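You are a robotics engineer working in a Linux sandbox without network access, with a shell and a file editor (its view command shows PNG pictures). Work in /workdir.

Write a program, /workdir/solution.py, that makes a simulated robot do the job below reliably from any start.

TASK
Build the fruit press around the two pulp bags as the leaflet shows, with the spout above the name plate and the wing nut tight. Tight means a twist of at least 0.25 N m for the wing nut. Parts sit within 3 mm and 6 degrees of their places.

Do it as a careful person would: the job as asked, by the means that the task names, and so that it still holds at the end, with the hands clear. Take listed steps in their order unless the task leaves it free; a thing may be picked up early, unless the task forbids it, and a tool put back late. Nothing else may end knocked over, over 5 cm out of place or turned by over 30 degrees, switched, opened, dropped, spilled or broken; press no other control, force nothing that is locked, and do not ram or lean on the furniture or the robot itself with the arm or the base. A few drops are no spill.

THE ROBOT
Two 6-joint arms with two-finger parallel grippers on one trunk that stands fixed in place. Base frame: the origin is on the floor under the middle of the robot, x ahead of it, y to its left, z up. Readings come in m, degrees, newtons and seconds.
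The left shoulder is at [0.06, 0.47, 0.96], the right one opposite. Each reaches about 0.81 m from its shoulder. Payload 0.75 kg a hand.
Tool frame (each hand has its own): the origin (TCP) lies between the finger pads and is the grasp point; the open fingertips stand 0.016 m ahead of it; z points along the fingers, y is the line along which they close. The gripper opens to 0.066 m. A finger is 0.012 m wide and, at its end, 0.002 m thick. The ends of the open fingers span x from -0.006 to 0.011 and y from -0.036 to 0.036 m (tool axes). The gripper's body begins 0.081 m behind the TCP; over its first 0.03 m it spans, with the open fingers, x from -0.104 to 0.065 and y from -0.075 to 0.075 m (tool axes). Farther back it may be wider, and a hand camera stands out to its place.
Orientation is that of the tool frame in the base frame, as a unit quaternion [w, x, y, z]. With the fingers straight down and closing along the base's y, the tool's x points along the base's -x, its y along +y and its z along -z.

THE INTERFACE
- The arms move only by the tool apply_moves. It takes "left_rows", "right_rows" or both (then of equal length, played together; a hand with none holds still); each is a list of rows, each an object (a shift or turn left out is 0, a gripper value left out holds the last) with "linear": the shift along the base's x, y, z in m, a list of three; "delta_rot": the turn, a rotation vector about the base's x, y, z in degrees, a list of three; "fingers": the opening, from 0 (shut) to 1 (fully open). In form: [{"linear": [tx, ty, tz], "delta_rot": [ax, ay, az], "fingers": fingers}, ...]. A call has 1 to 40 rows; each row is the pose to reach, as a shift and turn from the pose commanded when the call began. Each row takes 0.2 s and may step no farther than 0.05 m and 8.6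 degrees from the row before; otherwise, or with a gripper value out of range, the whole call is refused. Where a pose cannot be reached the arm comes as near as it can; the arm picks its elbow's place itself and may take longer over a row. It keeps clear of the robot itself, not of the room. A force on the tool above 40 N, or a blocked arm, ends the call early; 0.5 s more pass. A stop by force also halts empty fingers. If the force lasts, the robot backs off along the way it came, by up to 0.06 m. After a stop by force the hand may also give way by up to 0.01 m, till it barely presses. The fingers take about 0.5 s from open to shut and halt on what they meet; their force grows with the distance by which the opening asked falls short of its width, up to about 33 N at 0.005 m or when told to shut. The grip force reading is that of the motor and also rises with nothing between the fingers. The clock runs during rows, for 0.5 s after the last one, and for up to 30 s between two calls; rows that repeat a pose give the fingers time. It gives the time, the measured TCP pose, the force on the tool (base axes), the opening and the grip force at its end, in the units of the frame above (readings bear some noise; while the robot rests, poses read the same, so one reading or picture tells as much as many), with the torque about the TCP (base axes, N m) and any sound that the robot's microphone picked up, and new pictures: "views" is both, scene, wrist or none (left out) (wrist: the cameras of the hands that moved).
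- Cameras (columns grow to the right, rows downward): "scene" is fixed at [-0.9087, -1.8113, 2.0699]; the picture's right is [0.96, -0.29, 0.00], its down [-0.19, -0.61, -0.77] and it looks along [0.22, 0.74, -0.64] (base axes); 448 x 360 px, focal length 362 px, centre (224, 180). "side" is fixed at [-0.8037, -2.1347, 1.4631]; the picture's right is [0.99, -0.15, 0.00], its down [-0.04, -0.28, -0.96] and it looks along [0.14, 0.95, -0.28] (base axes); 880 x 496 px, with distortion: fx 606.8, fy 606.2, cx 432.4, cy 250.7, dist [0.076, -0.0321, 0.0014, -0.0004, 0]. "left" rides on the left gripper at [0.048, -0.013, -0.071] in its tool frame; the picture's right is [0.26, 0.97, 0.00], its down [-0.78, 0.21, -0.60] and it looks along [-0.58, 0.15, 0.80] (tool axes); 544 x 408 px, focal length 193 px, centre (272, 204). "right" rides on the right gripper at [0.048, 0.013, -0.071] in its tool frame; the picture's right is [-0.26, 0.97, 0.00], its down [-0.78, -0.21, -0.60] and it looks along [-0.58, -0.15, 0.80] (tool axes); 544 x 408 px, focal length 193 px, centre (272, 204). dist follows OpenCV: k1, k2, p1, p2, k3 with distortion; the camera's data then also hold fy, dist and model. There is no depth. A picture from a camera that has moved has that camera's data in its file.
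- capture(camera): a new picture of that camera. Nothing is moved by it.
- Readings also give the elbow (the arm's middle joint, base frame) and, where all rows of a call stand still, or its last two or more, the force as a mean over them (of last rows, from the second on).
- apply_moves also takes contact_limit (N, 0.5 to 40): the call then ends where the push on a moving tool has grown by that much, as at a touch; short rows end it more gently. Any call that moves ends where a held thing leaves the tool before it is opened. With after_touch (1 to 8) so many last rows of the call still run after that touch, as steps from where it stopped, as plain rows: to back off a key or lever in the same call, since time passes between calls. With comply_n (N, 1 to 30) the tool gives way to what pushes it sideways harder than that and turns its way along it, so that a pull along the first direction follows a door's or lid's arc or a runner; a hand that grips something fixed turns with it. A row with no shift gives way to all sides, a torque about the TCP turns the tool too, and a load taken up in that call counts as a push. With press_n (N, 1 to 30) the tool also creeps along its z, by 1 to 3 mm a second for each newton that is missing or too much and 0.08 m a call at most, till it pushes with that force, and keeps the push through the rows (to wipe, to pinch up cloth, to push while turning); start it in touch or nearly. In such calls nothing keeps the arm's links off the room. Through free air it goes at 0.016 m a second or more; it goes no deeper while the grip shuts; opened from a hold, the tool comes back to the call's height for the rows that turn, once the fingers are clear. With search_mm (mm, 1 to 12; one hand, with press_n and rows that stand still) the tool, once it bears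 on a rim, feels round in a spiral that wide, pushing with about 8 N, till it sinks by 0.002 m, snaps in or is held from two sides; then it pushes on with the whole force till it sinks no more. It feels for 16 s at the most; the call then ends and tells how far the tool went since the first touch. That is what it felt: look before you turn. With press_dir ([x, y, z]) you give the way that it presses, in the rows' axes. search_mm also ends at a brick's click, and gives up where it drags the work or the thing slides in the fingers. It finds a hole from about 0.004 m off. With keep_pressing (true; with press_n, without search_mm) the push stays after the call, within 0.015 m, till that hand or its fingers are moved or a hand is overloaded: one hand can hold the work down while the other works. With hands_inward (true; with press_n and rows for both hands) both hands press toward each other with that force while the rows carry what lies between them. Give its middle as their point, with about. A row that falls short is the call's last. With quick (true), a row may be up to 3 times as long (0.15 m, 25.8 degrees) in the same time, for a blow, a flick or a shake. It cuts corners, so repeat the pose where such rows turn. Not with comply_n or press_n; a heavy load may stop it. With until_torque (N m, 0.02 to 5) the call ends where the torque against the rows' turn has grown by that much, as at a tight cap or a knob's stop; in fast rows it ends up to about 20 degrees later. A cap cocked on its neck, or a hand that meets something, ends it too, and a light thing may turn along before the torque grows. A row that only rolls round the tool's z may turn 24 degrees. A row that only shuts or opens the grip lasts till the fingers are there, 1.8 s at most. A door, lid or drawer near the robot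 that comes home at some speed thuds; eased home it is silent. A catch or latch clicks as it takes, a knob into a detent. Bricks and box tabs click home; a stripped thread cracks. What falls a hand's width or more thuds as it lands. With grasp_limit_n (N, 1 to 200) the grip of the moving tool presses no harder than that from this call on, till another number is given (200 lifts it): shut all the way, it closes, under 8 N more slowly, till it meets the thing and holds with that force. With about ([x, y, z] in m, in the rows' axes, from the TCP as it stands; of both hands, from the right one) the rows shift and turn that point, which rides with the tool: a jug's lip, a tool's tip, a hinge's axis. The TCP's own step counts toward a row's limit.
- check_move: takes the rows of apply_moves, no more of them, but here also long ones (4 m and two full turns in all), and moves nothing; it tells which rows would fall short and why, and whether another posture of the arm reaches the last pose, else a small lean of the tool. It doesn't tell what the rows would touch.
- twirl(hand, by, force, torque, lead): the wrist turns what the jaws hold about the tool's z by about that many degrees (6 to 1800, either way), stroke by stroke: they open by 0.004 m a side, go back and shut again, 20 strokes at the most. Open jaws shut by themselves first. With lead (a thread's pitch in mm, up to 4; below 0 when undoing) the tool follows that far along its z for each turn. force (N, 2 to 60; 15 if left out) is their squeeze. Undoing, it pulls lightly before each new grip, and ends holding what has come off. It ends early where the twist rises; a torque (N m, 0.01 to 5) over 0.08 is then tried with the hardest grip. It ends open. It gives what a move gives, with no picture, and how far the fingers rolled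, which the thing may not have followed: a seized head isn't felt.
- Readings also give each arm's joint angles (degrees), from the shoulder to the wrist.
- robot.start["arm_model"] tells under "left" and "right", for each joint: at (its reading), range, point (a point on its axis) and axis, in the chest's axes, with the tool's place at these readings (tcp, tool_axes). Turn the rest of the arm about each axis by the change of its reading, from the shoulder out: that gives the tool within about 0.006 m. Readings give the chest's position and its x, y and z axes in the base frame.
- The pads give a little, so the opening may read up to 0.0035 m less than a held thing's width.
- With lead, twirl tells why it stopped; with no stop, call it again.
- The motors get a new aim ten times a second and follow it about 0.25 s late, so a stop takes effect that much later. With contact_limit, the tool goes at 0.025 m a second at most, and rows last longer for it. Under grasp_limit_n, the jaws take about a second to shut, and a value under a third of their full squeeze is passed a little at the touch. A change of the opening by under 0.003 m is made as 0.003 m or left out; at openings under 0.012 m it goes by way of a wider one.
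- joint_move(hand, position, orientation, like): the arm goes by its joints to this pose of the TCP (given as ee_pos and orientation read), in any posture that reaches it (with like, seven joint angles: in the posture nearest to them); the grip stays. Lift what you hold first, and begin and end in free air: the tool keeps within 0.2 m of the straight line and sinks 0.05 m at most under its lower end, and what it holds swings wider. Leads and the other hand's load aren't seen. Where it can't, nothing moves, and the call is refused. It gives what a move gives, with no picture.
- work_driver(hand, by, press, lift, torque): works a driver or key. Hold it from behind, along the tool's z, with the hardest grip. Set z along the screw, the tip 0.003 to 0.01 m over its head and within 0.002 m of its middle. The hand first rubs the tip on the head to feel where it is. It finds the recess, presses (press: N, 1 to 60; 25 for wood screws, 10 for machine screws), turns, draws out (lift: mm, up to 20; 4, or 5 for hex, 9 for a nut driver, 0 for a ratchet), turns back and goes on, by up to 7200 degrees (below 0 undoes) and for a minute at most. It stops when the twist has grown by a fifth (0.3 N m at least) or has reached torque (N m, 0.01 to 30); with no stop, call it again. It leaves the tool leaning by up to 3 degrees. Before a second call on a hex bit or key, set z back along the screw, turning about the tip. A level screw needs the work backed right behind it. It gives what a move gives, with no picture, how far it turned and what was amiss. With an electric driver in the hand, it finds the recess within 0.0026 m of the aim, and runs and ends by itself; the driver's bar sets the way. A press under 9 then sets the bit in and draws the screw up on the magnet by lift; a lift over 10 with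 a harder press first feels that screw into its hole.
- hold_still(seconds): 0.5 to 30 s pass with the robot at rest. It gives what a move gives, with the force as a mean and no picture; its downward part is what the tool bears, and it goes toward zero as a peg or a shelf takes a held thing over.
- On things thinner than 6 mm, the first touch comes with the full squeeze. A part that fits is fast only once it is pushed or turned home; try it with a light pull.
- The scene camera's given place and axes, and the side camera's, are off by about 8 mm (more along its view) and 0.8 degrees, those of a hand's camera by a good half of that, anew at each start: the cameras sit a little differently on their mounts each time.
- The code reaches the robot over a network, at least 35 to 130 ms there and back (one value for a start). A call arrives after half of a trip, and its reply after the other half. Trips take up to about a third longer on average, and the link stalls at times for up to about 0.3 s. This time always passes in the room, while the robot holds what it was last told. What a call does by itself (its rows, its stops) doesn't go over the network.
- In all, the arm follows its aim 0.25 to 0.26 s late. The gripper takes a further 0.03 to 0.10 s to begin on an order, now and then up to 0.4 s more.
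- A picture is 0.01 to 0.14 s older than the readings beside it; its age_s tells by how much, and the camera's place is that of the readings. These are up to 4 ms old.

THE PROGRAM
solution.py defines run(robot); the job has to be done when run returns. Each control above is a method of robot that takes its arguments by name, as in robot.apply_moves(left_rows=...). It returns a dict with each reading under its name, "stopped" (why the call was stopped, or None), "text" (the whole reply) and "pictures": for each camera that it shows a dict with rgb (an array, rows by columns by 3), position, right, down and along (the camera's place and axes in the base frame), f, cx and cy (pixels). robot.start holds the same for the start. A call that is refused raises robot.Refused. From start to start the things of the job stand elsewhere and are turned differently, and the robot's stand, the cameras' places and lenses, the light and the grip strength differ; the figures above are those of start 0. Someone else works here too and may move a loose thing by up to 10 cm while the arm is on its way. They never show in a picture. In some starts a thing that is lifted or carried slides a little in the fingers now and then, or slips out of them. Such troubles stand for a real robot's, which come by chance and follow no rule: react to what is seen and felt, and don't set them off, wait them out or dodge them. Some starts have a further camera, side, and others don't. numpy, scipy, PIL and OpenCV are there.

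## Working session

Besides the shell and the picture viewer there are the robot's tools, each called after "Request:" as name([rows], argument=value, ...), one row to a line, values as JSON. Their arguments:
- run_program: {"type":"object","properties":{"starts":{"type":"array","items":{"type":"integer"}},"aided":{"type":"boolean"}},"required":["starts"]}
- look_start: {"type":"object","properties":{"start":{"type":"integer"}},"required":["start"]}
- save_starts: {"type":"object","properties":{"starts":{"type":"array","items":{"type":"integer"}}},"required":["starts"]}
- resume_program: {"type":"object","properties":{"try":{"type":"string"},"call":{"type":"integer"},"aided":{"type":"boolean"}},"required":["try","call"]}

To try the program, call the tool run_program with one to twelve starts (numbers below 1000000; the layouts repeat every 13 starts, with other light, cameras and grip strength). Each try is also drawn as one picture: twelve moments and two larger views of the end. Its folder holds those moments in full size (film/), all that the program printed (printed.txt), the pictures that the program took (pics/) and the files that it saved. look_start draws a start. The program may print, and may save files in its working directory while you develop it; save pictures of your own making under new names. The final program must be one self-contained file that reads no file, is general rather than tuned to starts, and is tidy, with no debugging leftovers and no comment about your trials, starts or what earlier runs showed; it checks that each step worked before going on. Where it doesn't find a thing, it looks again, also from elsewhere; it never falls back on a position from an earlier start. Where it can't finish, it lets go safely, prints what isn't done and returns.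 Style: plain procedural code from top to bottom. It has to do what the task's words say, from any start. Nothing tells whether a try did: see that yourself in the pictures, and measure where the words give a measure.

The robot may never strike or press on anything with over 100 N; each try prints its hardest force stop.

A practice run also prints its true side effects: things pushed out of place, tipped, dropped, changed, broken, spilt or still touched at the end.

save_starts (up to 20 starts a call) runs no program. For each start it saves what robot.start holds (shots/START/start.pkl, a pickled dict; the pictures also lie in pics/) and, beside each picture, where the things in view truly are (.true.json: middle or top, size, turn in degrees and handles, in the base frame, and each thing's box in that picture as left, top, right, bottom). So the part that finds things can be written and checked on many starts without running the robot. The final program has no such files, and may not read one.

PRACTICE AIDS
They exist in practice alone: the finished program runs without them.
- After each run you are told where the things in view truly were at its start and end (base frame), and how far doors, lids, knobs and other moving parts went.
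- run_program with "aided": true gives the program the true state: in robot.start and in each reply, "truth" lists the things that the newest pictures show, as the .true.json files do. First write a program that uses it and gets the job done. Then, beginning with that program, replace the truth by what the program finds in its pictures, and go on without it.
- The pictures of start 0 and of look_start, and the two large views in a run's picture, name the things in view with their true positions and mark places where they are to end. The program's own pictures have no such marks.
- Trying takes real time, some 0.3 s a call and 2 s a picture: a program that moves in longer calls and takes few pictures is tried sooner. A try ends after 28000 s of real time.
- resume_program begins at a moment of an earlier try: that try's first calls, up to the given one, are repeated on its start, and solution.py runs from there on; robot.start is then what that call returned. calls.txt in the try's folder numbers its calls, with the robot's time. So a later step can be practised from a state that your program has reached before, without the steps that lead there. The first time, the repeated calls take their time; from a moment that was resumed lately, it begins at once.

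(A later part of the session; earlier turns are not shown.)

```bash
cd /workdir; cat src/e_vision.py src/f_calib.py
```

```text
# ---------------------------------------------------------------- seeing

def mount(hand, values=None):
    """The camera's pose in the tool frame."""
    side = SIDE[hand]
    right, along = np.array([-side * 0.25624, 0.96661, 0]), np.array([-0.57684, -side * 0.15292, 0.80241])
    return nudge(frame([48, 13 * side, -71], np.c_[right, np.cross(along, right), along]), errors(hand, values)[6:12])


def project(view, points):
    local = apply(inv(view["camera"]), points)
    return view["centre"] + view["focal"] * local[..., :2] / np.maximum(local[..., 2:], 1)


def orient(view):
    """Sets a view's poses and the mask of its fingers by the present calibration."""
    view["tool"] = true_pose(view["hand"], view["angles"])
    view["camera"] = view["tool"] @ mount(view["hand"])
    mask = np.zeros(view["image"].shape[:2], np.uint8)
    for corners in jaws(view["opening"]):
        pixels = project(view, apply(view["tool"], corners))
        cv2.fillConvexPoly(mask, cv2.convexHull(pixels.clip(-9999, 9999).round().astype(np.int32)), 1)
    mask[[0, -1]] = mask[:, [0, -1]] = 1
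    view["blind"] = cv2.dilate(mask, np.ones((7, 7))) > 0
    return view


def make_view(hand, picture, angles, opening):
    image = np.asarray(picture["rgb"], np.float32)
    view = orient({"hand": hand, "angles": angles, "opening": opening, "image": image, "focal": picture["f"],
                   "centre": np.array([picture["cx"], picture["cy"]]) - 0.5})
    logs = np.log(cv2.GaussianBlur(image, (0, 0), 1) + 8)
    tints = np.dstack([logs[..., 0] - logs[..., 1], logs[..., 1] - logs[..., 2], logs.mean(2)])
    upper = tints[:200][~view["blind"][:200]]
    cast = STATE[hand].setdefault("cast", np.median(upper[:, :2], 0))
    grey = upper[np.argsort(np.abs(upper[:, :2] - cast).sum(1))[:len(upper) // 3], 2]
    view["tints"] = tints - np.float32([*cast, np.percentile(grey, 60)])
    return view


def look(hand):
    take_readings(STATE["robot"].apply_moves(**{hand + "_rows": [{"linear": [0, 0, 0]}]}, views="wrist"))
    return make_view(hand, STATE["reply"]["pictures"][hand], STATE[hand]["angles"], STATE[hand]["opening"])


def cells(view, pixels):
    """Rows and columns of pixels; those outside the picture fall on its blind border."""
    height, width = view["blind"].shape
    return (pixels[..., 1].clip(0, height - 1) + 0.5).astype(int), (pixels[..., 0].clip(0, width - 1) + 0.5).astype(int)


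def seen_edges(view, part, pose, bodies=()):
    """The edges of a part that show in a view, with their pixels and normals."""
    eye = view["camera"][:3, 3]
    edges = np.vstack([part["edges"]] + [silhouette(c, apply(inv(pose), eye), kind) for c, kind in part["lumps"]])
    world = placed(edges, pose)
    pixels = project(view, world[:, :3])
    along, side = [project(view, world[:, :3] + 0.1 * world[:, k:k + 3]) - pixels for k in (3, 6)]
    normals = np.c_[along[:, 1], -along[:, 0]] / (np.linalg.norm(along, axis=1)[:, None] + 1e-12)
    normals *= np.where((normals * side).sum(1) < 0, -1, 1)[:, None]
    shown = ~view["blind"][cells(view, pixels)]
    world[:len(part["edges"]), :3] += 1.5 * pose[:3, 2]     # edges at the foot of a chamfer still show
    shown[shown] = ~hidden(world[shown, :3], eye, [(part, pose), *bodies])
    return edges[shown], pixels[shown], normals[shown]


def nearest_edges(view, pixels, normals, kinds, reach):
    """How far along each normal the picture has a fitting edge, and how clear that edge is."""
    steps = np.arange(-reach - 1, reach + 1.01, 0.5)
    profile = 0
    for aside in (-1, 0, 1):
        at = (pixels + aside * normals[:, ::-1] * [-1, 1])[:, None] + steps[:, None] * normals[:, None]
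        profile += cv2.remap(view["image"], at.astype(np.float32), None, cv2.INTER_CUBIC, None, cv2.BORDER_REPLICATE) / 3
    slope = profile[:, 3:-1] - profile[:, 1:-3] + 0.5 * (profile[:, 4:] - profile[:, :-4])
    slope /= profile.mean((1, 2))[:, None, None] + 30
    rows = np.arange(len(pixels))
    strength = np.dstack([np.sqrt((slope ** 2).mean(2)), slope @ CHANNELS.T])[rows, :, kinds.astype(int)]
    before, here, after, steps = strength[:, :-2], strength[:, 1:-1], strength[:, 2:], steps[3:-3]
    peaks = (here > before) & (here >= after) & (here > 0.04)
    best = (peaks * np.sqrt(np.abs(here)) * np.exp(-(steps / reach) ** 2)).argmax(1)
    before, here, after, found = before[rows, best], here[rows, best], after[rows, best], peaks[rows, best]
    offsets = steps[best] + 0.25 * (before - after) / np.minimum(before - 2 * here + after, -1e-9)
    return np.where(found, offsets, 0), np.where(found, np.clip(here / 0.15, 0, 1), 0)


def tint_map(view, tint):
    """How well each pixel matches a tint, from 0 to 1."""
    if tint not in view:
        mean, width = np.float32(tint).reshape(2, 3)
        view[tint] = 1 / (1 + (((view["tints"] - mean) / width) ** 2).sum(2) ** 2)
    return view[tint]


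def tint_match(view, part, pose, bodies=()):
    """The share of a part's visible spots that have their tint."""
    matches = []
    for spots, tint in part["spots"]:
        points = apply(pose, spots)
        at = cells(view, project(view, points))
        shown = ~view["blind"][at] & ~hidden(points, view["camera"][:3, 3], [(part, pose), *bodies])
        matches += list(tint_map(view, tint)[at][shown])
    return (sum(matches) + 0.25) / (len(matches) + 0.5)


def refine(view, part, pose, guess, doubt, bodies=(), reaches=(5, 3, 2, 1.5)):
    """Draws a pose onto the picture's edges. Gives the pose, its merit from 0 to 1, and its information matrix."""
    prior, camera = np.linalg.inv(doubt), view["camera"]
    for reach in reaches:
        edges, pixels, normals = seen_edges(view, part, pose, bodies)
        if len(edges) < 8:
            return {"pose": pose, "merit": 0.0, "sharpness": 0.0, "information": 0 * prior}
        offsets, clarity = nearest_edges(view, pixels, normals, edges[:, 9], reach)
        for _ in range(3):
            points = apply(pose, edges[:, :3])
            misses = ((project(view, points) - pixels) * normals).sum(1) - offsets
            local = apply(inv(camera), points)
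            pull = np.c_[normals, -(normals * local[:, :2]).sum(1) / local[:, 2]] * view["focal"] / local[:, 2:]
            pull = pull @ camera[:3, :3].T
            rows = np.c_[pull, np.radians(np.cross(points - pose[:3, 3], pull))]
            weights = clarity / (1 + (4 * misses / reach) ** 2)
            information = rows.T @ (rows * weights[:, None])
            pose = nudge(pose, -np.linalg.solve(information + prior, rows.T @ (weights * misses) + prior @ gap(pose, guess)))
    sharpness = (clarity * np.exp(-misses ** 2 / (0.75 + (0.4 * view["focal"] / local[:, 2]) ** 2))).sum() / (len(edges) + 10)
    merit = sharpness * np.sqrt(tint_match(view, part, pose, bodies))
    return {"pose": pose, "merit": merit, "sharpness": sharpness, "information": information}


def best_of(fits, measure="merit"):
    return max(fits, key=lambda found: found[measure])


def edge_maps(view, blur):
    """Nearness to an edge of each of twelve directions and three kinds, for each pixel."""
    if "slopes" not in view:
        smooth = cv2.GaussianBlur(view["image"], (0, 0), 0.8)
        scale = 0.48 * (cv2.GaussianBlur(smooth.mean(2), (0, 0), 3)[..., None] + 30)
        dx, dy = cv2.Sobel(smooth, -1, 1, 0) / scale, cv2.Sobel(smooth, -1, 0, 1) / scale
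        xx, xy, yy, kx, ky = (dx * dx).mean(2), (dx * dy).mean(2), (dy * dy).mean(2), dx @ CHANNELS.T, dy @ CHANNELS.T
        view["slopes"] = []
        for c, s in np.float32([(np.cos(a), np.sin(a)) for a in np.arange(12) * np.pi / 6]):
            power = np.abs(c * c * xx + 2 * c * s * xy + s * s * yy)
            kinds = np.dstack([np.sqrt(power) - np.sqrt(np.abs(xx + yy - power)), c * kx + s * ky - np.abs(c * ky - s * kx)])
            view["slopes"].append((255 * kinds.clip(0, 1)).astype(np.uint8))
    if blur not in view:
        view[blur] = np.array([cv2.GaussianBlur(cv2.dilate(m, np.ones((blur, blur))), (0, 0), blur / 2) for m in view["slopes"]])
        view[blur][:, view["blind"]] = 70
    return view[blur]


def tint_scores(view, spots, places, axes):
    """For many poses at once, how well the spots match their tints."""
    scores = [np.zeros((len(places), 1))]
    for points, tint in spots:
        at = cells(view, project(view, places[:, None] + points @ axes.transpose(0, 2, 1)))
        scores.append(np.where(view["blind"][at], 0.3, tint_map(view, tint)[at]))
    return np.hstack(scores).mean(1)


def fit(view, part, guess, doubt, bodies=(), count=2500):
    """The best pose of a part near a guess whose covariance is doubt."""
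    edges, _, normals = seen_edges(view, part, guess, bodies)
    if len(edges) < 8:
        return refine(view, part, guess, guess, doubt, bodies)
    chosen = np.linspace(0, len(edges) - 1, min(len(edges), 100)).astype(int)
    points, kinds = edges[chosen, :3], edges[chosen, 9].astype(int)
    directions = np.round(np.arctan2(normals[chosen, 1], normals[chosen, 0]) * 6 / np.pi).astype(int) % 12
    spots = [(p[~hidden(apply(guess, p), view["camera"][:3, 3], [(part, guess), *bodies])], tint) for p, tint in part["spots"]]
    random, root = np.random.default_rng(0), np.linalg.cholesky(doubt)
    draws = random.normal(size=(count, 6)) * np.linspace(0.1, 1.4, count)[:, None] ** 0.5
    for blur, scatter in ((7, 0.3), (7, 0.15), (3, 0.08), (3, 0)):
        steps = draws @ root.T
        places = guess[:3, 3] + steps[:, :3]
        axes = Rotation.from_rotvec(steps[:, 3:], degrees=True).as_matrix() @ guess[:3, :3]
        rows, columns = cells(view, project(view, places[:, None] + points @ axes.transpose(0, 2, 1)))
        scores = edge_maps(view, blur)[directions, rows, columns, kinds].mean(1) / 255
        scores += 0.3 * tint_scores(view, spots, places, axes) - 0.002 * (draws ** 2).sum(1)
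        draws = draws[np.argsort(-scores)]
        if scatter:
            draws = np.repeat(draws[:30], 25, 0) + scatter * random.normal(size=(750, 6))
    starts = [nudge(guess, root @ draws[0]), nudge(guess, root @ draws[8]), guess]
    return best_of(refine(view, part, start, guess, doubt, bodies) for start in starts)


def sweep(view, part, rest, keep=5):
    """Likely poses of a part anywhere in a view. rest gives its height and the way it lies."""
    random = np.random.default_rng(0)
    count = 120000 if part["turns"] else 50000
    pixels = random.uniform(size=(count, 2)) * view["blind"].shape[::-1]
    rays = np.c_[(pixels - view["centre"]) / view["focal"], np.ones(count)] @ view["camera"][:3, :3].T
    rays = rays[~view["blind"][cells(view, pixels)] & (rays[:, 2] < -0.4 * np.linalg.norm(rays, axis=1))]
    eye = view["camera"][:3, 3]
    places = eye + rays * ((apply(rest, part["spots"][0][0])[:, 2].mean() - eye[2]) / rays[:, 2:])
    places[:, 2] = rest[2, 3]
    places = places[(places[:, 0] > 170) & (places[:, 0] < 830) & (np.abs(places[:, 1]) < 800)]
    if len(places) == 0:
        return []
    spins = random.uniform(0, 360 * bool(part["turns"]), (len(places), 1)) * [0, 0, 1]
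    axes = Rotation.from_rotvec(spins, degrees=True).as_matrix() @ rest[:3, :3]
    scores = tint_scores(view, part["spots"], places, axes)
    best = np.argsort(-scores)[:max(1500, min(30000, int((scores > 0.5).sum())))]
    places, axes, scores = places[best], axes[best].transpose(0, 2, 1), scores[best]
    above = apply(inv(rest), [0, 0, 1e4])
    edges = np.vstack([part["edges"]] + [silhouette(corners, above, kind) for corners, kind in part["lumps"]])
    edges = edges[~hidden(edges[:, :3], above, [(part, frame())])]
    edges = edges[np.linspace(0, len(edges) - 1, 48).astype(int)]
    points = places[:, None] + edges[:, :3] @ axes
    pixels = project(view, points)
    along = project(view, points + edges[:, 3:6] @ axes) - pixels
    directions = np.round(np.arctan2(along[..., 0], -along[..., 1]) * 6 / np.pi).astype(int) % 12
    scores *= edge_maps(view, 3)[(directions, *cells(view, pixels), ANY)].mean(1)
    poses = []
    while len(poses) < keep and scores.max() > 20:
        k = scores.argmax()
        poses.append(frame(places[k], axes[k].T))
        scores[np.linalg.norm(places - places[k], axis=1) < max(20, 0.5 * np.ptp(part["corners"][:, 1]))] = 0
    return poses


def best_turn(view, part, found, doubt, bodies):
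    """Of the turns of a fit that look nearly alike, the one that fits best."""
    if part["turns"] <= 2 or found["merit"] < 0.15:
        return found
    return best_of((refine(view, part, pose, pose, doubt, bodies) for pose in turned(found["pose"], part["turns"])), "sharpness")


def detect(view, part, rest, keep=4, bodies=(), level=0.4):
    """Fits of a part anywhere in a view, the best first. level is the doubt about the camera's tilt."""
    found = []
    for pose in sweep(view, part, rest, keep):
        doubt = spread(pose, [5, 5, 0.5, 0.1, 0.1, 7 if part["turns"] else 0.1])
        doubt += spread(pose, [0, 0, 0, level, level, 0])
        ray = np.r_[pose[:3, 3] - view["camera"][:3, 3], 0, 0, 0]
        doubt += np.outer(ray, ray) * (0.015 * level) ** 2
        best = fit(view, part, pose, doubt, bodies, 1200)
        found.append(best_turn(view, part, best, doubt, bodies))
    found.sort(key=lambda f: -f["merit"])
    return [f for k, f in enumerate(found) if all(apart(f["pose"], g["pose"]) > 20 for g in found[:k])]


# ---------------------------------------------------------------- calibration

ERROR_SIZES = np.tile([2, 1.5, 1.5, 5, 1.5, 3, 5, 5, 5, 0.3, 0.3, 0.3, 5, 5, 1], 2)
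OVERHEAD = TABLE + 260      # the tool clears everything at this height
LOOKOUTS = {"left": [(500, 150), (430, 330), (620, 300), (450, -50), (640, 100), (330, 130), (550, 480), (300, 400)],
            "right": [(530, -90), (430, -230), (430, -430), (580, -300), (580, -520), (310, -330), (400, 30), (400, -600),
                      (270, -130), (680, -150)]}
STANCES = [(25, 15, 60), (15, -15, 125), (35, 0, 75), (25, -20, 0), (15, 15, -65), (30, 10, -125), (35, -15, -70), (10, 0, 0)]


def vantage(hand, place, distance, lean=0, bank=0, roll=0, lowest=OVERHEAD):
    """A pose within reach from which the camera sees a place clear of the fingers."""
    axes = rz(heading(hand, place)) @ turn([bank, 0, 0]) @ leaning(0, lean, roll)
    pose = frame(place - axes @ (mount(hand)[:3, 3] + distance * np.array([-0.1, 0, 1])), axes)
    pose[2, 3] = max(pose[2, 3], lowest)
    for _ in range(60):
        if leeway(hand, pose) > 2:
            break
        outward = 8 * np.sign(motor_angles(hand, pose)[2] - 60)
        pose = shifted(pose, rz(heading(hand, place))[:, 0] * outward)
    return pose


def view_from_above(hand, place):
    """Looks at a place on the table from clear above."""
    lean = np.clip((size(place[:2] - SHOULDER[hand][:2]) - 480) / 7, 0, 35)
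    rise(hand)
    move(hand, vantage(hand, np.r_[place[:2], TABLE], 330 / np.cos(np.radians(lean)), lean), opening=OPEN)
    return look(hand)


def within_reach(hand, pose):
    """A pose drawn in toward the shoulder and tilted as far as the arm's joints demand."""
    while motor_angles(hand, pose)[2] < LOWEST[2]:
        pose = shifted(pose, -3 * rz(heading(hand, apply(pose, [0, 0, -WRIST])))[:, 0])
    return true_pose(hand, motor_angles(hand, pose).clip(LOWEST, HIGHEST))


def rise(hand, height=OVERHEAD):
    if aim(hand)[2, 3] < height - 10:
        move(hand, within_reach(hand, raised(aim(hand), height - aim(hand)[2, 3])), pace=20)


def park(hand):
    rise(hand)
    move(hand, frame([380, SHOULDER[hand][1], OVERHEAD + 20], DOWN), opening=OPEN)


def use(hand):
    """Parks the other arm."""
    if STATE["busy"] != hand:
        park(STATE["busy"])
    STATE["busy"] = hand


def mark_pose(index, values=None):
    x, y, angle = (STATE["values"] if values is None else values)[30 + 3 * index:33 + 3 * index]
    return frame([x, y, TABLE], rz(angle))


def adjust(values, sightings):
    """The calibration and the places of the landmarks that best explain the sightings."""
    def misfits(values):
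        mounts = {hand: mount(hand, values) for hand in HANDS}
        rows = [values[:30] / ERROR_SIZES]
        for hand, angles, index, pose, weight in sightings:
            from_tool = frame() if index is None else inv(true_pose(hand, angles, values)) @ mark_pose(index, values)
            rows.append(weight @ gap(inv(mounts[hand]) @ from_tool, pose))
        return np.concatenate(rows)
    return least_squares(misfits, values, loss="soft_l1", f_scale=2, ftol=1e-4, max_nfev=25)


def record(view, found, index, values, twist=0):
    """Adds a sighting of a landmark, or with no index of the fingers, to the calibration, unless it is at odds with it."""
    to_camera = np.kron(np.eye(2), view["camera"][:3, :3].T)
    depth = 0.01 * np.r_[found["pose"][:3, 3] - view["camera"][:3, 3], 0, 0, 0]
    doubt = np.linalg.inv(found["information"] + 1e-4 * np.eye(6)) + np.diag([0.2] * 3 + [0.02] * 3) + np.outer(depth, depth)
    weight = np.linalg.cholesky(np.linalg.inv(to_camera @ doubt @ to_camera.T)).T
    pose = inv(view["camera"]) @ found["pose"] @ frame(axes=rz(twist))
    sightings = STATE["sightings"] + [(view["hand"], view["angles"], index, pose, weight)]
    result = adjust(values, sightings)
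    if result.cost > STATE["misfit"] + 18:
        return False
    STATE.update(sightings=sightings, values=result.x, misfit=result.cost)
    return True


def record_landmark(view, part, found, period):
    """A landmark that is not where it was counts as a new one."""
    values, pose = STATE["values"], found["pose"]
    options = [((len(values) - 30) // 3, np.r_[values, pose[:2, 3], yaw(pose)])]
    if part["name"] in STATE["marks"]:
        options.insert(0, (STATE["marks"][part["name"]], values))
    for index, start in options:
        if record(view, found, index, start, period * round((yaw(mark_pose(index, start)) - yaw(pose)) / period)):
            STATE["marks"][part["name"]] = index
            return True
    return False


def sight_fingers(views):
    """Ties the camera to the fingertips, which stand out in the median of many views."""
    last = views[-1]
    picture = {"rgb": np.median([view["image"] for view in views], 0), "f": last["focal"],
               "cx": last["centre"][0] + 0.5, "cy": last["centre"][1] + 0.5}
    view = make_view(last["hand"], picture, last["angles"], last["opening"])
    view["blind"][1:-1, 1:-1] = False
    pieces = jaws(np.median([view["opening"] for view in views]))
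    tips = shape("fingers", lumps=[(corners, ANY) for corners in pieces[:2]], solids=[c + [0, 0, 5] for c in pieces[2:]])
    record(view, fit(view, tips, view["tool"], spread(view["tool"], [2, 2, 3, 0.3, 0.3, 0.3])), None, STATE["values"])


def sight_landmarks(view):
    """Uses the base and the pan in a view for the calibration. True if one of them served."""
    served = False
    for part, period in ((BASE, 90), (PAN, 45)):
        level = 1 if any(sighting[0] == view["hand"] for sighting in STATE["sightings"]) else 3.5
        for found in detect(view, part, frame([0, 0, TABLE]), 2, level=level)[:1]:
            if found["merit"] > 0.45 and in_sight(view, part, found["pose"]) > 0.6 and record_landmark(view, part, found, period):
                served = True
                orient(view)
    return served


def in_sight(view, part, pose):
    """The share of a part that is in the picture and not behind the fingers."""
    points = np.vstack([spots for spots, _ in part["spots"]])
    return 1 - view["blind"][cells(view, project(view, apply(pose, points)))].mean()


def calibrate(hand):
    """Finds the errors of an arm's readings from views of the base and the pan. Gives these views."""
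    use(hand)
    views = []
    for place in LOOKOUTS[hand]:
        view = view_from_above(hand, np.array(place))
        if sight_landmarks(view):
            views.append(view)
            break
    if not views:
        raise Mishap("neither the base nor the pan is to be seen")
    for count, (lean, bank, roll) in enumerate(STANCES * 2):
        if count >= len(STANCES) and len(views) >= len(STANCES):
            break
        places = [mark_pose(index)[:3, 3] for index in STATE["marks"].values()]
        place = min(places, key=lambda p: size(p - SHOULDER[hand]))
        move(hand, vantage(hand, place + [0, 0, 30], 320, lean, bank, roll + 15 * (count // len(STANCES))))
        view = look(hand)
        if sight_landmarks(view):
            views.append(view)
    if len(views) < 6:
        raise Mishap(f"the {hand} arm could not be calibrated")
    sight_fingers(views)
    return views
```

```bash
cd /workdir; cat src/g_plan.py src/h_find.py
```

```text
# ---------------------------------------------------------------- room to move

HAND_BODY = shape("gripper", solids=GRIPPER)
HAND_FINGER = shape("finger", solids=FINGER)
STAND_FRONT, STAND_TOP = 175.0, 835.0       # the robot's own stand


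def built():
    return [(part, STATE["press"] @ place) for part, place in STATE["built"]]


def bodies(but=None):
    """All things known, or all but the loose one at a pose."""
    return built() + [(part, pose) for part, pose in STATE["loose"] if pose is not but]


def obstacles(things):
    return np.vstack([apply(pose, part["cloud"]) for part, pose in things])


def distance(solids, points):
    return min((points @ planes[:, :3].T + planes[:, 3]).max(1).min(initial=40) for planes in solids)


def clearance(pose, opening, points, load=None):
    """How far the gripper and its load are from the table, the stand and the points. Fingers may come 8 mm nearer."""
    local = apply(inv(pose), points)
    local = local[(np.abs(local + [0, 0, 60]) < [170, 130, 210]).all(1)]
    beside = np.c_[local[:, 0], np.abs(local[:, 1]) - opening / 2, local[:, 2]]
    corners = apply(pose, HAND_BODY["corners"])
    gaps = [distance(HAND_BODY["solids"], local), distance(HAND_FINGER["solids"], beside) + 8,
            corners[:, 2].min() - TABLE, (corners[:, ::2] - [STAND_FRONT, STAND_TOP]).max(1).min()]
    if load:
        part, held = load
        low, high, local = part["corners"].min(0), part["corners"].max(0), apply(inv(held), local)
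        gaps.append(np.maximum(low - local, local - high).max(1).min(initial=40))
    return min(gaps)


def lowest_point(pose, load):
    points = [TIP] if not load else np.vstack([TIP, apply(load[1], load[0]["corners"])])
    return apply(pose, points)[:, 2].min()


def travel(hand, goal, opening=None):
    """Goes up, across and down to a pose, on the lowest way that is clear."""
    if size(gap(goal, aim(hand)) * [1, 1, 0, 1, 1, 1]) < 20:
        move(hand, goal, pace=10, opening=opening)
        return
    arm, points, ways = STATE[hand], obstacles(bodies()), []
    for height in TABLE + np.arange(105, 260, 25):
        vias = [within_reach(hand, raised(pose, max(0, height - lowest_point(pose, arm["load"])))) for pose in (aim(hand), goal)]
        room = min(clearance(true_pose(hand, q), OPEN, points, arm["load"]) for q in route(hand, *vias, 20))
        ways.append((room, vias))
        if room > 18:
            break
    vias = max(ways, key=lambda way: way[0])[1]
    if size(gap(vias[0], aim(hand))) > 2:
        move(hand, vias[0], pace=20)
    move(hand, vias[1], goal, pace=20 if arm["load"] else 30, opening=opening)


def easiest(hand, poses, grip, opening, points, lift):
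    """Of several poses of a part, the one where a grip has most room, also when lifted. Gives the room and the index."""
    rooms = []
    for pose in poses:
        tool = pose @ grip
        joints = min(leeway(hand, tool), leeway(hand, raised(tool, lift)))
        free = clearance(tool, opening, points) - 5 if joints > 0 else 0
        strain = np.abs(motor_angles(hand, tool)) @ [0, 0, 0, 0.01, 0, 0.003]
        rooms.append(min(joints, free, 8) + 0.03 * min(joints, free, 25) - strain)
    return max(rooms), int(np.argmax(rooms))


# ---------------------------------------------------------------- finding things

def grip_at(point, toward, lean):
    """The tool's pose on a part with the fingertips at a point. A lean below 0 has the camera on top."""
    axes = leaning(toward + 180 * (lean < 0), lean)
    return frame(point - axes @ TIP, axes)


# For each part: the least merit of a true sighting, the ways it rests on the table, how many of its turns are alike,
# its width in the jaws, the slack of the open jaws, how far it must go straight up, and its grips, the best first.
BASE.update(merit=0.45, width=13, slack=10,
            grips=[grip_at(rz(toward) @ [13, 0, 37.5], toward, lean) for lean in (53, -50) for toward in (270, 180)],
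            spindle_grips=[grip_at(rz(toward) @ [20, 0, 58], toward, 56) for toward in (255, 240, 215, 190, 170)])
PAN.update(merit=0.35, rests=[frame()], alike=1, width=5, slack=7, lift=180,
           grips=[grip_at([0, 27 * side, 20], -90 * side, lean) for lean in (-38, -45, 38, 45) for side in (-1, 1)])
BAG.update(merit=0.24, rests=[frame([0, 0, 4])], alike=2, width=29, slack=9, lift=40,
           grips=[grip_at([-13, 0, 30], 0, lean) for lean in (-43, 40, 47, -52, 55, 25)])
STAVE.update(merit=0.4, rests=[frame([0, 0, 6]), frame(), frame([0, 0, 5], turn([90, 0, 0]))], alike=2, width=30, slack=7, lift=30,
             grips=[grip_at([0, -1.5, 73], 90, lean) for lean in (20, 12, 28, 36, 45)])
HOOP.update(merit=0.4, rests=[frame()], alike=24, width=15, slack=7, lift=110,
            grips=[grip_at([52.9, 0, 9], toward, lean) for lean in (20, 30, 40) for toward in (-90, 90)])
PLATE.update(merit=0.42, rests=[frame()], alike=24, width=34, slack=9, lift=110,
             grips=[grip_at([0, 0, 18], 0, lean) for lean in (0, 12, 24, 36)])
SPACER.update(merit=0.42, rests=[frame()], alike=24, width=48, slack=8, lift=80,
              grips=[grip_at([0, 0, 6], 0, lean) for lean in (0, 12, 24, 36)])
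WASHER.update(merit=0.42, rests=[frame()], alike=24, width=38, slack=8, lift=45,
              grips=[grip_at([0, 0, 1.5 + lean / 15], 0, lean) for lean in (0, 12, 24, 36)])
NUT.update(merit=0.3, rests=[frame()], alike=2, width=24, slack=8, lift=35,
           grips=[grip_at([-TIP[0], 0, 5], 0, lean) for lean in (0, 20, 45)])
FULL_RACK.update(merit=0.5)


def known(part):
    return [pose for other, pose in STATE["loose"] if other is part]


def forget(*poses):
    STATE["loose"] = [thing for thing in STATE["loose"] if all(thing[1] is not pose for pose in poses)]


def middle(part, pose):
    return apply(pose, (part["corners"].min(0) + part["corners"].max(0)) / 2)


def occupied(place):
    """Whether a place lies within a thing that is known."""
    for part, pose in bodies():
        local = apply(inv(pose), place)
        if (local > part["corners"].min(0) - 3).all() and (local < part["corners"].max(0) + 3).all():
            return True
    return False


def close_view(hand, place, distance=170):
    """Looks at a place from near by."""
    stances = [leaning(0, lean) for lean in (0, 15, 30, 45)]
    stances = [frame(-axes @ (mount(hand)[:3, 3] + distance * np.array([-0.1, 0, 1])), axes) for axes in stances]
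    sides, points = turned(frame(place), 12), obstacles(bodies())
    options = [(*easiest(hand, sides, stance, OPEN, points, 0), stance) for stance in stances]
    _, index, stance = max(options, key=lambda option: min(option[0], 6))
    travel(hand, within_reach(hand, sides[index] @ stance), OPEN)
    return look(hand)


def sight_loose(view, part, pose):
    """Measures a loose part anew near a pose. Gives its pose, or None if it is not there."""
    forget(pose)
    doubt = spread(pose, [3, 3, 0.7, 0.3, 0.3, 3 if part["turns"] else 0.1])
    found = best_turn(view, part, fit(view, part, pose, doubt, bodies()), doubt, bodies())
    if found["merit"] < part["merit"]:
        return None
    STATE["loose"].append((part, found["pose"]))
    return found["pose"]


def sight_rack(view):
    """Takes note of the rack and the staves in it. A first fit may be off by one slot."""
    for found in detect(view, FULL_RACK, frame([0, 0, TABLE]), 2, built())[:1]:
        poses = [found["pose"] @ frame([shift, 0, 0]) for shift in (-52, 0, 52)]
        found = best_of(fit(view, FULL_RACK, pose, spread(pose, [2, 2, 0.7, 0.3, 0.3, 1]), built(), 500) for pose in poses)
        if found["merit"] > FULL_RACK["merit"] and in_sight(view, FULL_RACK, found["pose"]) > 0.9:
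            forget(*known(RACK))
            staves = [found["pose"] @ slot for slot in RACK_SLOTS]
            STATE["loose"] += [(RACK, found["pose"])] + [(STAVE, pose) for pose in staves if tint_match(view, STAVE, pose) > 0.4]


def search(hand, *wanted, singly=False):
    """Looks over the table, first below the hand, till the wanted parts are known. singly counts staves without their rack."""
    def missing(part):
        return len(known(part)) < sum(other is part for other in wanted)

    for place in [aim(hand)[:2, 3]] * singly + LOOKOUTS[hand]:
        if not any(map(missing, wanted)):
            return
        view = view_from_above(hand, np.array(place))
        if missing(STAVE):
            sight_rack(view)
        for part in {part["name"]: part for part in wanted if missing(part) and (singly or part is not STAVE)}.values():
            fits = [found for rest in part["rests"] for found in detect(view, part, raised(rest, TABLE), 4, built())]
            for found in sorted(fits, key=lambda found: -found["merit"]):
                pose = found["pose"]
                if not missing(part) or found["merit"] < 0.8 * part["merit"] or occupied(middle(part, pose)):
                    continue
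                if found["merit"] > 1.3 * part["merit"]:
                    STATE["loose"].append((part, pose))
                else:
                    sight_loose(close_view(hand, middle(part, pose)), part, pose)


def whole_press():
    """What is built so far as one part, with the edges of its firm pieces."""
    edges = [placed(part["edges"], place) for part, place in STATE["built"] if part is BASE or part is PAN or part is HOOP]
    return dict(BASE, edges=np.vstack(edges), solids=[planes @ inv(place) for part, place in STATE["built"] for planes in part["solids"]],
                spots=[(apply(place, points), tint) for part, place in STATE["built"][:2] for points, tint in part["spots"]])


def sight_press(view, doubt=1.5):
    """Measures the place of the press anew."""
    load, press = STATE[view["hand"]]["load"], STATE["press"]
    found = fit(view, dict(whole_press(), spots=()), press, spread(press, [doubt, doubt, 0.7, 0.2, 0.2, 0.7 * doubt]),
                [(load[0], view["tool"] @ load[1])] if load else [])
    if found["sharpness"] < 0.4:
        raise Mishap("the press is not where it was")
    STATE["press"] = frame(found["pose"][:3, 3], rz(yaw(found["pose"])))


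def find_press(hand):
    """Looks for the press again from above."""
    for place in [STATE["press"][:2, 3], *LOOKOUTS[hand]]:
        view, press = view_from_above(hand, np.array(place)), whole_press()
        found = fit(view, press, STATE["press"], spread(STATE["press"], [5, 5, 2, 0.5, 0.5, 7]))
        if found["sharpness"] < 0.6:
            found = best_of([found] + detect(view, dict(press, turns=4), frame([0, 0, TABLE]), 2))
        if found["sharpness"] > 0.43 and found["merit"] > 0.33:
            before = yaw(STATE["press"])
            STATE["press"] = frame([*found["pose"][:2, 3], TABLE], rz(before + wrap(yaw(found["pose"]) - before, 90)))
            return
    raise RuntimeError("the press is not to be found")


def find_base():
    """Calibrates both arms, which also measures the base, and tells by the views on which side its name plate is."""
    def yellowness(pose):
        points, total = apply(pose, NAME_PLATE), 0
        for view in map(orient, views):
            at = cells(view, project(view, points))
            total += tint_map(view, YELLOW)[at][~view["blind"][at] & ~hidden(points, view["camera"][:3, 3], [(BASE, pose)])].sum()
        return total

    views = calibrate("left") + calibrate("right")
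    if "base" not in STATE["marks"]:
        raise Mishap("the base is not to be seen")
    STATE.update(press=max(turned(mark_pose(STATE["marks"]["base"]), 4), key=yellowness), built=[(BASE, frame())])
```

```bash
cd /workdir; cat src/i_hand.py
```

```text
# ---------------------------------------------------------------- handling

def wide(part):
    return min(OPEN, part["width"] + 2 * part["slack"])


def choose_grip(hand, part, poses, goals):
    """The one of the loose parts at poses, turned to face the hand, and the grip that suit there and, if they can, at a goal.
    A bag may be gripped askew; the jaws then turn it."""
    options, points = [], obstacles(built())
    at_goal = [max(-3, easiest(hand, goals, grip, part["width"] + 4, points, part["lift"])[0]) for grip in part["grips"]]
    for pose in poses:
        sides, points = turned(pose, part["alike"]), obstacles(bodies(pose))
        for rank, grip in enumerate(part["grips"]):
            for skew in (0, -12, 12, -24, 24) if part is BAG else (0,):
                room, index = easiest(hand, sides, frame(axes=rz(skew)) @ grip, wide(part), points, 40)
                ease = min(room, at_goal[rank]) - 0.4 * rank - 0.15 * abs(skew) - 0.004 * size(pose[:3, 3] - SHOULDER[hand])
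                options.append((ease + min(room, 0), pose, sides[index], frame(axes=rz(skew)), grip))
    _, pose, side, skew, grip = max(options, key=lambda option: option[0])
    pose[:] = side
    return pose, skew, grip


def sight_load(view):
    """Measures how the load sits in the fingers. It counts as having slid only where that fits clearly better."""
    arm = STATE[view["hand"]]
    part, held = arm["load"]
    pose = view["tool"] @ held
    firm, slid = [fit(view, part, pose, spread(pose, sigmas, view["tool"] @ frame(TIP)), built())
                  for sigmas in ([1.2, 0.5, 1, 0.7, 1.2, 0.7], [5, 0.5, 5, 1, 12, 1])]
    found = slid if slid["merit"] > 1.2 * firm["merit"] + 0.02 else firm
    if found["merit"] < 0.5 * part["merit"]:
        raise Mishap(f"the {part['name']} is not seen in the fingers")
    arm["load"] = part, inv(view["tool"]) @ found["pose"]


def close_on(hand, part):
    if abs(fingers(hand, 0) + 1.5 - part["width"]) > 3.5:
        raise Mishap(f"the fingers missed the {part['name']}")


def pick_up(hand, part, poses, goals):
    """Takes one of the loose parts at poses, in a grip that will do at one of the goals."""
    expected, skew, grip = choose_grip(hand, part, poses, goals)
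    hover = apply(expected, part["corners"])[:, 2].max() + 18 - apply(expected @ grip, TIP)[2]
    travel(hand, raised(expected @ skew @ grip, hover), wide(part))
    pose = sight_loose(look(hand), part, expected)
    if pose is None or size(gap(pose, expected)) > 20:
        forget(*[other for other in known(part) if other is not pose])
        raise Mishap(f"the {part['name']} is not where it was")
    forget(pose)
    pose = pose @ skew
    settle(hand, raised(pose @ grip, hover - 10), 1.5)
    sink(hand, pose @ grip)
    close_on(hand, part)
    held = inv(tool_pose(hand)) @ pose
    STATE[hand]["load"] = part, frame([held[0, 3], inv(grip)[1, 3], held[2, 3]], inv(grip)[:3, :3])
    move(hand, raised(aim(hand), 40), pace=6)
    sight_load(look(hand))


def let_go(hand, slack):
    """Opens the jaws by slack on each side and draws them off. Gives the pose at which the load was left."""
    part, held = STATE[hand]["load"]
    pose, STATE[hand]["load"] = tool_pose(hand) @ held, None
    fingers(hand, part["width"] + 2 * slack)
    move(hand, aim(hand) @ frame([0, 0, -8]), raised(aim(hand) @ frame([0, 0, -15]), 22), pace=5)
    return pose


def free_spot(hand):
    """The turns of a place on the table near a hand with nothing around it."""
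    points = obstacles(bodies())[:, :2]
    spots = [(x, -SIDE[hand] * y) for x in (270, 300, 330, 380) for y in (range(320, 520, 20) if hand == "right" else range(100, 340, 20))]
    return turned(frame([*max(spots, key=lambda spot: np.linalg.norm(points - spot, axis=1).min()), TABLE]))


def put_down(hand):
    """Stands the load upright on a free place on the table."""
    part, held = STATE[hand]["load"]
    spots = free_spot(hand)
    seat = spots[easiest(hand, spots, inv(held), wide(part), obstacles(bodies()), 40)[1]] @ inv(held)
    travel(hand, raised(seat, 15))
    sink(hand, seat)
    STATE["loose"].append((part, let_go(hand, part["slack"])))


# ---------------------------------------------------------------- drawing the base near

WORKPLACE = frame([330, -118, TABLE], rz(168))      # here the right hand reaches all round the press from above


def margins(way, things):
    """How far the edge of the base stays from things at each pose of its way."""
    points = obstacles(things)
    return np.array([np.abs(apply(inv(base), points)[:, :2]).max(1).min() - 80 for base in way])


def base_way():
    """Poses of the base some 22 mm apart: straight toward the robot till it is past the rack and the pan, then to the workplace.
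    The arm cannot push it across its reach, and can turn it only while it slides."""
    def cost(way):
        along, across, _ = np.abs([gap(b, a)[:3] @ rz(heading("right", a[:3, 3])) for a, b in zip(way, way[1:])]).T
        return (across - along).clip(0).sum() + sum((32 - margins(way, [thing])).clip(0).sum() for thing in large)

    start, large = STATE["press"], [thing for thing in STATE["loose"] if thing[0] is RACK or thing[0] is PAN]
    twist, ways = gap(WORKPLACE, start)[5], []
    for ahead in np.linspace(0, gap(WORKPLACE, start)[0], 7) if apart(start, WORKPLACE) > 3 * abs(twist) else [45]:
        corners = np.array([start[:3, 3], start[:3, 3] + [ahead, 0, 0], WORKPLACE[:3, 3]])
        ends = np.r_[0, np.cumsum(np.linalg.norm(np.diff(corners, axis=0), axis=1))]
        ways.append([frame([np.interp(s, ends, c) for c in corners.T], rz(yaw(start) + twist * min(1, 1.4 * s / ends[2])))
                     for s in np.linspace(0, ends[2], int(ends[2] / 22) + 2)])
    return min(ways, key=cost)


def drawn_back(pose):
    return raised(pose @ frame([0, 0, -25]), 15)


def base_grip(hand, way):
    """The hand's poses along the next stage of a way. The square key turns the base, but holds only where a jaw pushes it;
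    where there is no room for that, the spindle is gripped."""
    points = [obstacles(STATE["loose"] + [(BASE, base)]) for base in way]
    for grips, count, squareness in ((BASE["grips"], 7, 0.6), (BASE["spindle_grips"], 3, 0)):
        for grip in grips:
            poses = []
            for base, near in zip(way[:count], points):
                step = gap(base, way[len(poses) - 1])[:3] * bool(poses)
                room, before = [easiest(hand, [base], tool, wide(BASE), near, 10)[0] for tool in (grip, drawn_back(grip))]
                if room < 0.5 or before < 2 or abs(step @ (base @ grip)[:3, 1]) < squareness * size(step):
                    break
                poses.append(base @ grip)
            if len(poses) >= min(3, len(way)):
                note("GRIP", "sk"[count > 3] + str(int(bearing(grip[:3, 2]) % 360 + .5)), len(poses))
                return poses
    raise Mishap("the base cannot be gripped")


def haul(hand, pose):
    """Moves the tool toward a pose against the friction of the base. The soft waist needs a lead,
    and fingers that push outward need a lift or they dig in."""
    outward = rz(heading(hand, pose[:3, 3]))
    along = (gap(pose, tool_pose(hand))[:3] @ outward)[0]
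    q = motor_angles(hand, shifted(pose, outward @ [np.clip(along, -33, 25) - along, 0, np.clip(0.6 * along, 0, 11)]))
    most, waist = min(6, np.degrees(55 / size(pose[:2, 3] - SHOULDER[hand][:2]))), STATE[hand]["angles"][0]
    q[0] = waist + np.clip(4 * (q[0] - waist), -most, most)
    move(hand, true_pose(hand, q), pace=10, free=False)


def draw_base(hand):
    """Slides the base, which is too heavy to lift, a stage toward the workplace."""
    poses = base_grip(hand, base_way())
    grip = inv(STATE["press"]) @ poses[0]
    travel(hand, drawn_back(poses[0]), wide(BASE))
    sight_press(look(hand), 3)
    settle(hand, drawn_back(STATE["press"] @ grip), 2)
    sink(hand, STATE["press"] @ grip)
    if fingers(hand, 0) < 4:
        raise Mishap("the fingers missed the base")
    for pose in poses[1:] + [shifted(poses[-1], 0.5 * gap(poses[-1], poses[-2])[:3])]:
        haul(hand, pose)
    move(hand, tool_pose(hand), pace=10, free=False)
    base = tool_pose(hand) @ inv(grip)
    STATE["press"] = frame([*base[:2, 3], TABLE], rz(yaw(base)))
    fingers(hand, wide(BASE))
    move(hand, drawn_back(aim(hand)), pace=8)
    find_press(hand)


def bring_base_near():
    if STATE["right"]["load"]:
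        put_down("right")
    for hand, wanted in (("left", (PAN, BAG, BAG, HOOP)), ("right", (SPACER, SPACER, WASHER, NUT, PLATE, STAVE))):
        use(hand)
        search(hand, *wanted)
    for _ in range(10):
        if apart(STATE["press"], WORKPLACE) < 22 and abs(gap(STATE["press"], WORKPLACE)[5]) < 7:
            return
        for part, pose in list(STATE["loose"]):
            if any(part is small for small in (PLATE, SPACER, WASHER, NUT)) and margins(base_way(), [(part, pose)]).min() < 30:
                pick_up("right", part, [pose], free_spot("right"))
                put_down("right")
        draw_base("right")
        note("BASE", gap(STATE["press"], WORKPLACE))
```

```bash
cd /workdir; cat src/j_build.py src/z_run.py; cat dev/mk.sh dev/dry.sh dev/sm.sh dev/nt.sh dev/sub.py; ls dev
```

```text
# ---------------------------------------------------------------- building

SLOTS = [frame([0, 0, DECK], rz(45 * k)) @ frame([SLOT_RADIUS, 0, SLOT_FLOOR], rz(90)) for k in (5, 6, 4, 7, 3, 0, 2, 1)]
ASIDE = 1.2 * np.array([(0, 0, 0), (0, 1, 0), (0, -1, 0), (1, 0, 0), (-1, 0, 0)])
PITCH = 1.75
TIGHT = 0.45        # N m beyond what the freely running nut takes
TRIES = 6


def seat_pose(hand, place, height=0):
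    """The tool's pose with its load that high over a place on the press."""
    return raised(STATE["press"] @ place @ inv(STATE[hand]["load"][1]), height)


def fetch(hand, part, places, height):
    """Brings a part over the one of its places that suits the arm best, and gives that place."""
    use(hand)
    goals = [STATE["press"] @ place for place in places]
    if not STATE[hand]["load"]:
        search(hand, part, singly=True)
        if not known(part):
            raise Mishap(f"the {part['name']} is not to be found")
        if part is PAN:     # it will hide the base, so the empty hand looks from where it is to go
            travel(hand, raised(goals[0] @ choose_grip(hand, part, known(part), goals)[2], 25), OPEN)
            sight_press(look(hand), 3)
        pick_up(hand, part, known(part), goals)
    room, index = easiest(hand, goals, inv(STATE[hand]["load"][1]), part["width"] + 4, obstacles(built()), part["lift"])
    note("room", room)
    if room < -4:
        put_down(hand)
        raise Mishap(f"the {part['name']} needs another grip")
    travel(hand, seat_pose(hand, places[index], height + 6))
    return places[index]


def line_up(hand, place, height):
    """Holds the load that high over its place, by sight of it and of the press."""
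    part = STATE[hand]["load"][0]
    within = 0.5 if part is STAVE else 0.8
    for _ in range(4):
        settle(hand, seat_pose(hand, place, height), within)
        view = look(hand)
        sight_load(view)
        if part is not PAN:
            sight_press(view)
        miss = gap(raised(STATE["press"] @ place, height), view["tool"] @ STATE[hand]["load"][1])
        note("miss", miss)
        if size(miss[:2]) < 1.4 * within and size(miss[2:]) < 2.5:
            break


def work_down(hand, place, height):
    """Lowers the load to a height over its place. Where it catches, lifts it and tries a little aside."""
    start = aim(hand)
    for aside in ASIDE @ (STATE["press"] @ place)[:3, :3].T:
        if aside.any():
            settle(hand, shifted(start, aside))
        goal = shifted(seat_pose(hand, place, height), aside)
        sink(hand, goal)
        miss = gap(tool_pose(hand), goal)
        note("down", height, miss)
        if miss[2] < 3.5 and size(miss) < 7:
            return
    raise Mishap(f"the {STATE[hand]['load'][0]['name']} does not go down")


def check_seat(hand, part, place):
    """Makes sure that a part is seen at its place. If it is seen askew near by, it counts as loose."""
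    goal, spin = STATE["press"] @ place, 1 if part["turns"] else 0.01
    for again in (False, True):
        view = close_view(hand, middle(part, goal) + [0, 0, 30]) if again else look(hand)
        seated, askew = [fit(view, part, goal, spread(goal, doubt * np.array([1, 1, 1, 1.1, 1.1, 1.3 * spin])), built()) for doubt in (1.4, 5)]
        found = askew if askew["merit"] > 1.25 * seated["merit"] + 0.03 else seated
        miss = gap(found["pose"], goal)
        note("SITS", part["name"], seated["merit"], askew["merit"], miss)
        seen = found["merit"] > 0.75 * part["merit"]
        if seen and size(miss[:2]) < 3.5 and abs(miss[2]) < 5 and size(miss[3:]) < 6:
            return
    if seen:
        STATE["loose"].append((part, found["pose"]))
    raise Mishap(f"the {part['name']} does not sit at its place")


def build_in(hand, part, place, *stages):
    """Builds a part in. Each stage is a height at which it is lined up and the heights to which it is then lowered.
    A part that was lost over its place may have dropped into it."""
    if STATE[hand]["load"] or not STATE["brought"]:
        place = fetch(hand, part, turned(place, 1 if part is STAVE else part["alike"]), stages[0][0])
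        STATE["brought"] = True
        for height, *depths in stages:
            line_up(hand, place, height)
            for depth in depths:
                work_down(hand, place, depth)
        let_go(hand, 3.5)
    STATE["brought"] = False
    check_seat(hand, part, place)
    STATE["built"].append((part, place))


def thread_on(part, level):
    """Slides a part down the spindle to a level on the press."""
    over = SPINDLE_TOP - level + 5
    build_in("right", part, frame([0, 0, level]), (over, over - 13, 0))


def sight_nut(hand):
    """Measures the level and the turn of the nut on the spindle."""
    view = look(hand)
    sight_press(view)
    *below, (_, guess) = built()
    found = fit(view, NUT, guess, spread(guess, [1, 1, 1.5, 1.5, 1.5, 30]), below)
    place = inv(STATE["press"]) @ found["pose"]
    note("NUT", found["merit"], place[:3, 3], tilt(place), yaw(place))
    if found["merit"] < NUT["merit"] or tilt(place) > 6:
        raise Mishap("the wing nut is not seen upright on the spindle")
    STATE["built"][-1] = NUT, frame([0, 0, place[2, 3]], rz(yaw(place)))


def grip_nut(hand):
    """Rolls the open jaws back round the wings and grips the hub between them."""
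    def grip():
        sides = [pose @ NUT["grips"][0] for pose in turned(built()[-1][1], 2)]
        return min(sides, key=lambda pose: abs(motor_angles(hand, pose)[5] + 75))

    fingers(hand, OPEN)
    if apart(aim(hand), grip()) > 4:
        travel(hand, raised(grip(), 35))
        sight_nut(hand)
    move(hand, grip(), pace=6)
    sight_nut(hand)
    settle(hand, grip())
    close_on(hand, NUT)


def turn_nut(hand, angle, **options):
    """Turns the gripped nut down its thread. False if the torque asked for ended that."""
    axis, start, before = STATE["press"], aim(hand), STATE[hand]["angles"][5]
    screws = [axis @ frame([0, 0, -1.5 * PITCH * a / 360], rz(-a)) @ inv(axis) for a in np.linspace(0, angle, int(angle / 7) + 3)[1:]]
    free = send(hand, [motor_angles(hand, screw @ start) for screw in screws], **options)
    STATE["built"][-1] = NUT, STATE["built"][-1][1] @ frame(axes=rz(before - STATE[hand]["angles"][5]))
    return free


def tighten_nut(hand):
    """Runs the nut down in half turns. Once it bears, goes on in small steps till it is tight."""
    arm, idle = STATE[hand], []
    for _ in range(30):
        grip_nut(hand)
        if turn_nut(hand, 160 - arm["aim"][5], until_torque=0.15):
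            idle.append(STATE["reply"][hand + "_ft_torque"][2])
            continue
        while arm["aim"][5] < 160:
            turn_nut(hand, 3)
            note("TWIST", STATE["reply"][hand + "_ft_torque"][2], np.median(idle or [0.15]))
            if STATE["reply"][hand + "_ft_torque"][2] > np.median(idle or [0.15]) + TIGHT:
                fingers(hand, OPEN)
                sight_nut(hand)
                if STATE["built"][-1][1][2, 3] > STATE["built"][-2][1][2, 3] + 12:
                    raise RuntimeError("the wing nut is stuck above the washer")
                return
    raise RuntimeError("the wing nut does not get tight")


def let_off(unload):
    """Gets the hand off whatever it touches. With unload, it puts down what it holds."""
    hand = STATE["busy"]
    arm = STATE[hand]
    if arm["load"] and fingers(hand, 0) < max(1, arm["load"][0]["width"] - 12):
        arm["load"] = None
    if not arm["load"]:
        fingers(hand, arm["opening"] + 8)
    rise(hand, min(aim(hand)[2, 3] + 25, OVERHEAD + 20))
    if arm["load"] and unload:
        put_down(hand)


def persist(step, *arguments):
    """Does a step, trying again after a mishap; every other time a load is put down and taken anew."""
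    for attempt in range(TRIES):
        try:
            if attempt:
                let_off(attempt % 2 == 0)
                if STATE["built"] and not STATE[STATE["busy"]]["load"]:
                    find_press(STATE["busy"])
            return step(*arguments)
        except (Mishap, STATE["robot"].Refused) as mishap:
            trouble = str(mishap)
            note("MISHAP", trouble)
    raise RuntimeError(trouble)


STEPS = [("calibration", find_base),
         ("base", bring_base_near),
         ("pan", build_in, "left", PAN, frame([0, 0, DECK]), (SPINDLE_TOP - DECK + 6, SPINDLE_TOP - DECK - 8), (21, 9, 0)),
         *[("pulp bag", build_in, "left", BAG, frame([x, 0, DECK + FLOOR], rz(90)), (13, 0)) for x in (-22.5, 22.5)],
         *[("stave", build_in, "right", STAVE, slot, (16, 6, 0)) for slot in SLOTS],
         ("hoop", build_in, "left", HOOP, frame([0, 0, 107.5]), (18, 6)),
         *[(part["name"], thread_on, part, level) for part, level in ((PLATE, 102), (SPACER, 132), (SPACER, 150), (WASHER, 168), (NUT, 188))],
         ("tightening", tighten_nut, "right")]


# ---------------------------------------------------------------- the job

def begin(robot):
    STATE.update(robot=robot, left={}, right={}, values=np.zeros(30), sightings=[], marks={}, misfit=0.0,
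                 loose=[], built=[], press=frame(), busy="right", brought=False, step=0)
    take_readings(robot.start)
    for hand in HANDS:
        angles = STATE[hand]["angles"]
        STATE[hand].update(load=None, aim=angles, command=links(hand, angles - sag(hand, angles))[0])


def leave():
    """Puts down what is held and takes the hand clear."""
    for _ in range(3):
        try:
            let_off(True)
            return park(STATE["busy"])
        except (Mishap, STATE["robot"].Refused) as mishap:
            print(f"Trouble in getting clear: {mishap}.")


def run(robot):
    begin(robot)
    try:
        while STATE["step"] < len(STEPS):
            note("STEP", STATE["step"], STEPS[STATE["step"]][0], STATE["reply"]["time"])
            persist(*STEPS[STATE["step"]][1:])
            STATE["step"] += 1
        print("The press is built and the wing nut is tight.")
    except RuntimeError as trouble:
        print(f"Gave up, as {trouble}. Not done: {', '.join(step[0] for step in STEPS[STATE['step']:])}.")
    leave()
#!/bin/bash
# mk.sh script [run call|name]: builds a development solution.py
cd /workdir; cat src/*.py dev/hooks.py > solution.py
[ -n "$2" ] && python - $2 $3 >> solution.py <<'P'
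import sys,pickle,base64
r,c=sys.argv[1:]
b=pickle.load(open(f'runs/{r}/log.pkl','rb'))[0][int(c)] if c.isdigit() else open(f'runs/{r}/ck_{c}.pkl','rb').read()
print('BLOB =',repr(base64.b64encode(b).decode()))
P
cat dev/$1.py >> solution.py; python -m py_compile solution.py
#!/bin/bash
cd /workdir/dev; python dry.py 0 1 2 3 4 5 6 > /tmp/a 2>&1 & python dry.py 7 8 9 10 11 12 > /tmp/b 2>&1; wait; cat /tmp/a /tmp/b | tail -20
#!/bin/bash
# sm.sh RUNNUMBER: the troubles of all starts of a run
for d in /workdir/runs/$1_start*; do echo "== $(basename $d)"; sed 's/  */ /g; s/stopped in row [0-9]* (\([a-z]*\) hand): //; s/; the commanded.*//; s/(the readings.*//' $d/notes.txt | awk '/STEP/{s=$4":"$5} /MISHAP|TEXT|Error/{print s, $0}' | cut -c1-110; done
#!/bin/bash
# nt.sh run pattern : filtered notes
sed 's/  */ /g; s/\[ /[/g; s/\. / /g' /workdir/runs/$1/notes.txt | grep -E "$2" | cut -c1-${3:-130}
def sub(f,a,b):
    f='/workdir/src/'+f;s=open(f).read();assert s.count(a)==1,(f,a,s.count(a));open(f,'w').write(s.replace(a,b))
def redo(f,name,new):
    """replaces a top-level function"""
    import re
    f='/workdir/src/'+f;s=open(f).read();i=s.index('def '+name+'(');m=re.search(r'\n\n+(?=\S)|\n*\Z',s[i:]);j=i+m.start()
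    open(f,'w').write(s[:i]+new.strip('\n')+s[j:] if new else s[:i]+s[i+m.end():])
ba0.py
c1.pkl
c1.py
c2.py
c3.pkl
c3.py
c4.pkl
c4.py
c5.py
d1.py
dry.py
dry.sh
e1.py
e2.py
e3.py
e4.py
e5.py
e6.py
f1.py
f2.py
g1.py
g2.pkl
g2.py
g3.py
g4.py
geo.py
hooks.py
k1.py
k2.py
k3.py
k4.py
k5.pkl
k5.py
lay.py
lg.py
lib0.py
m_base.py
m_pan.py
m_rest.py
mk.sh
mont.py
n1.py
n2.py
n3.py
nt.sh
off.py
p1.py
p2.py
p3.py
pan_cams.pkl
q1.py
q2.py
q3.py
q4.py
s1.py
s2.py
s3.py
s4.py
s5.py
s6.py
s7.py
s8.py
s9.py
sm.sh
sub.py
sv.py
t1.py
t2.pkl
t2.py
t3.py
vis.py
w1.py
w2.py
w3.py
x1.py
x2.py
zoom.py
```

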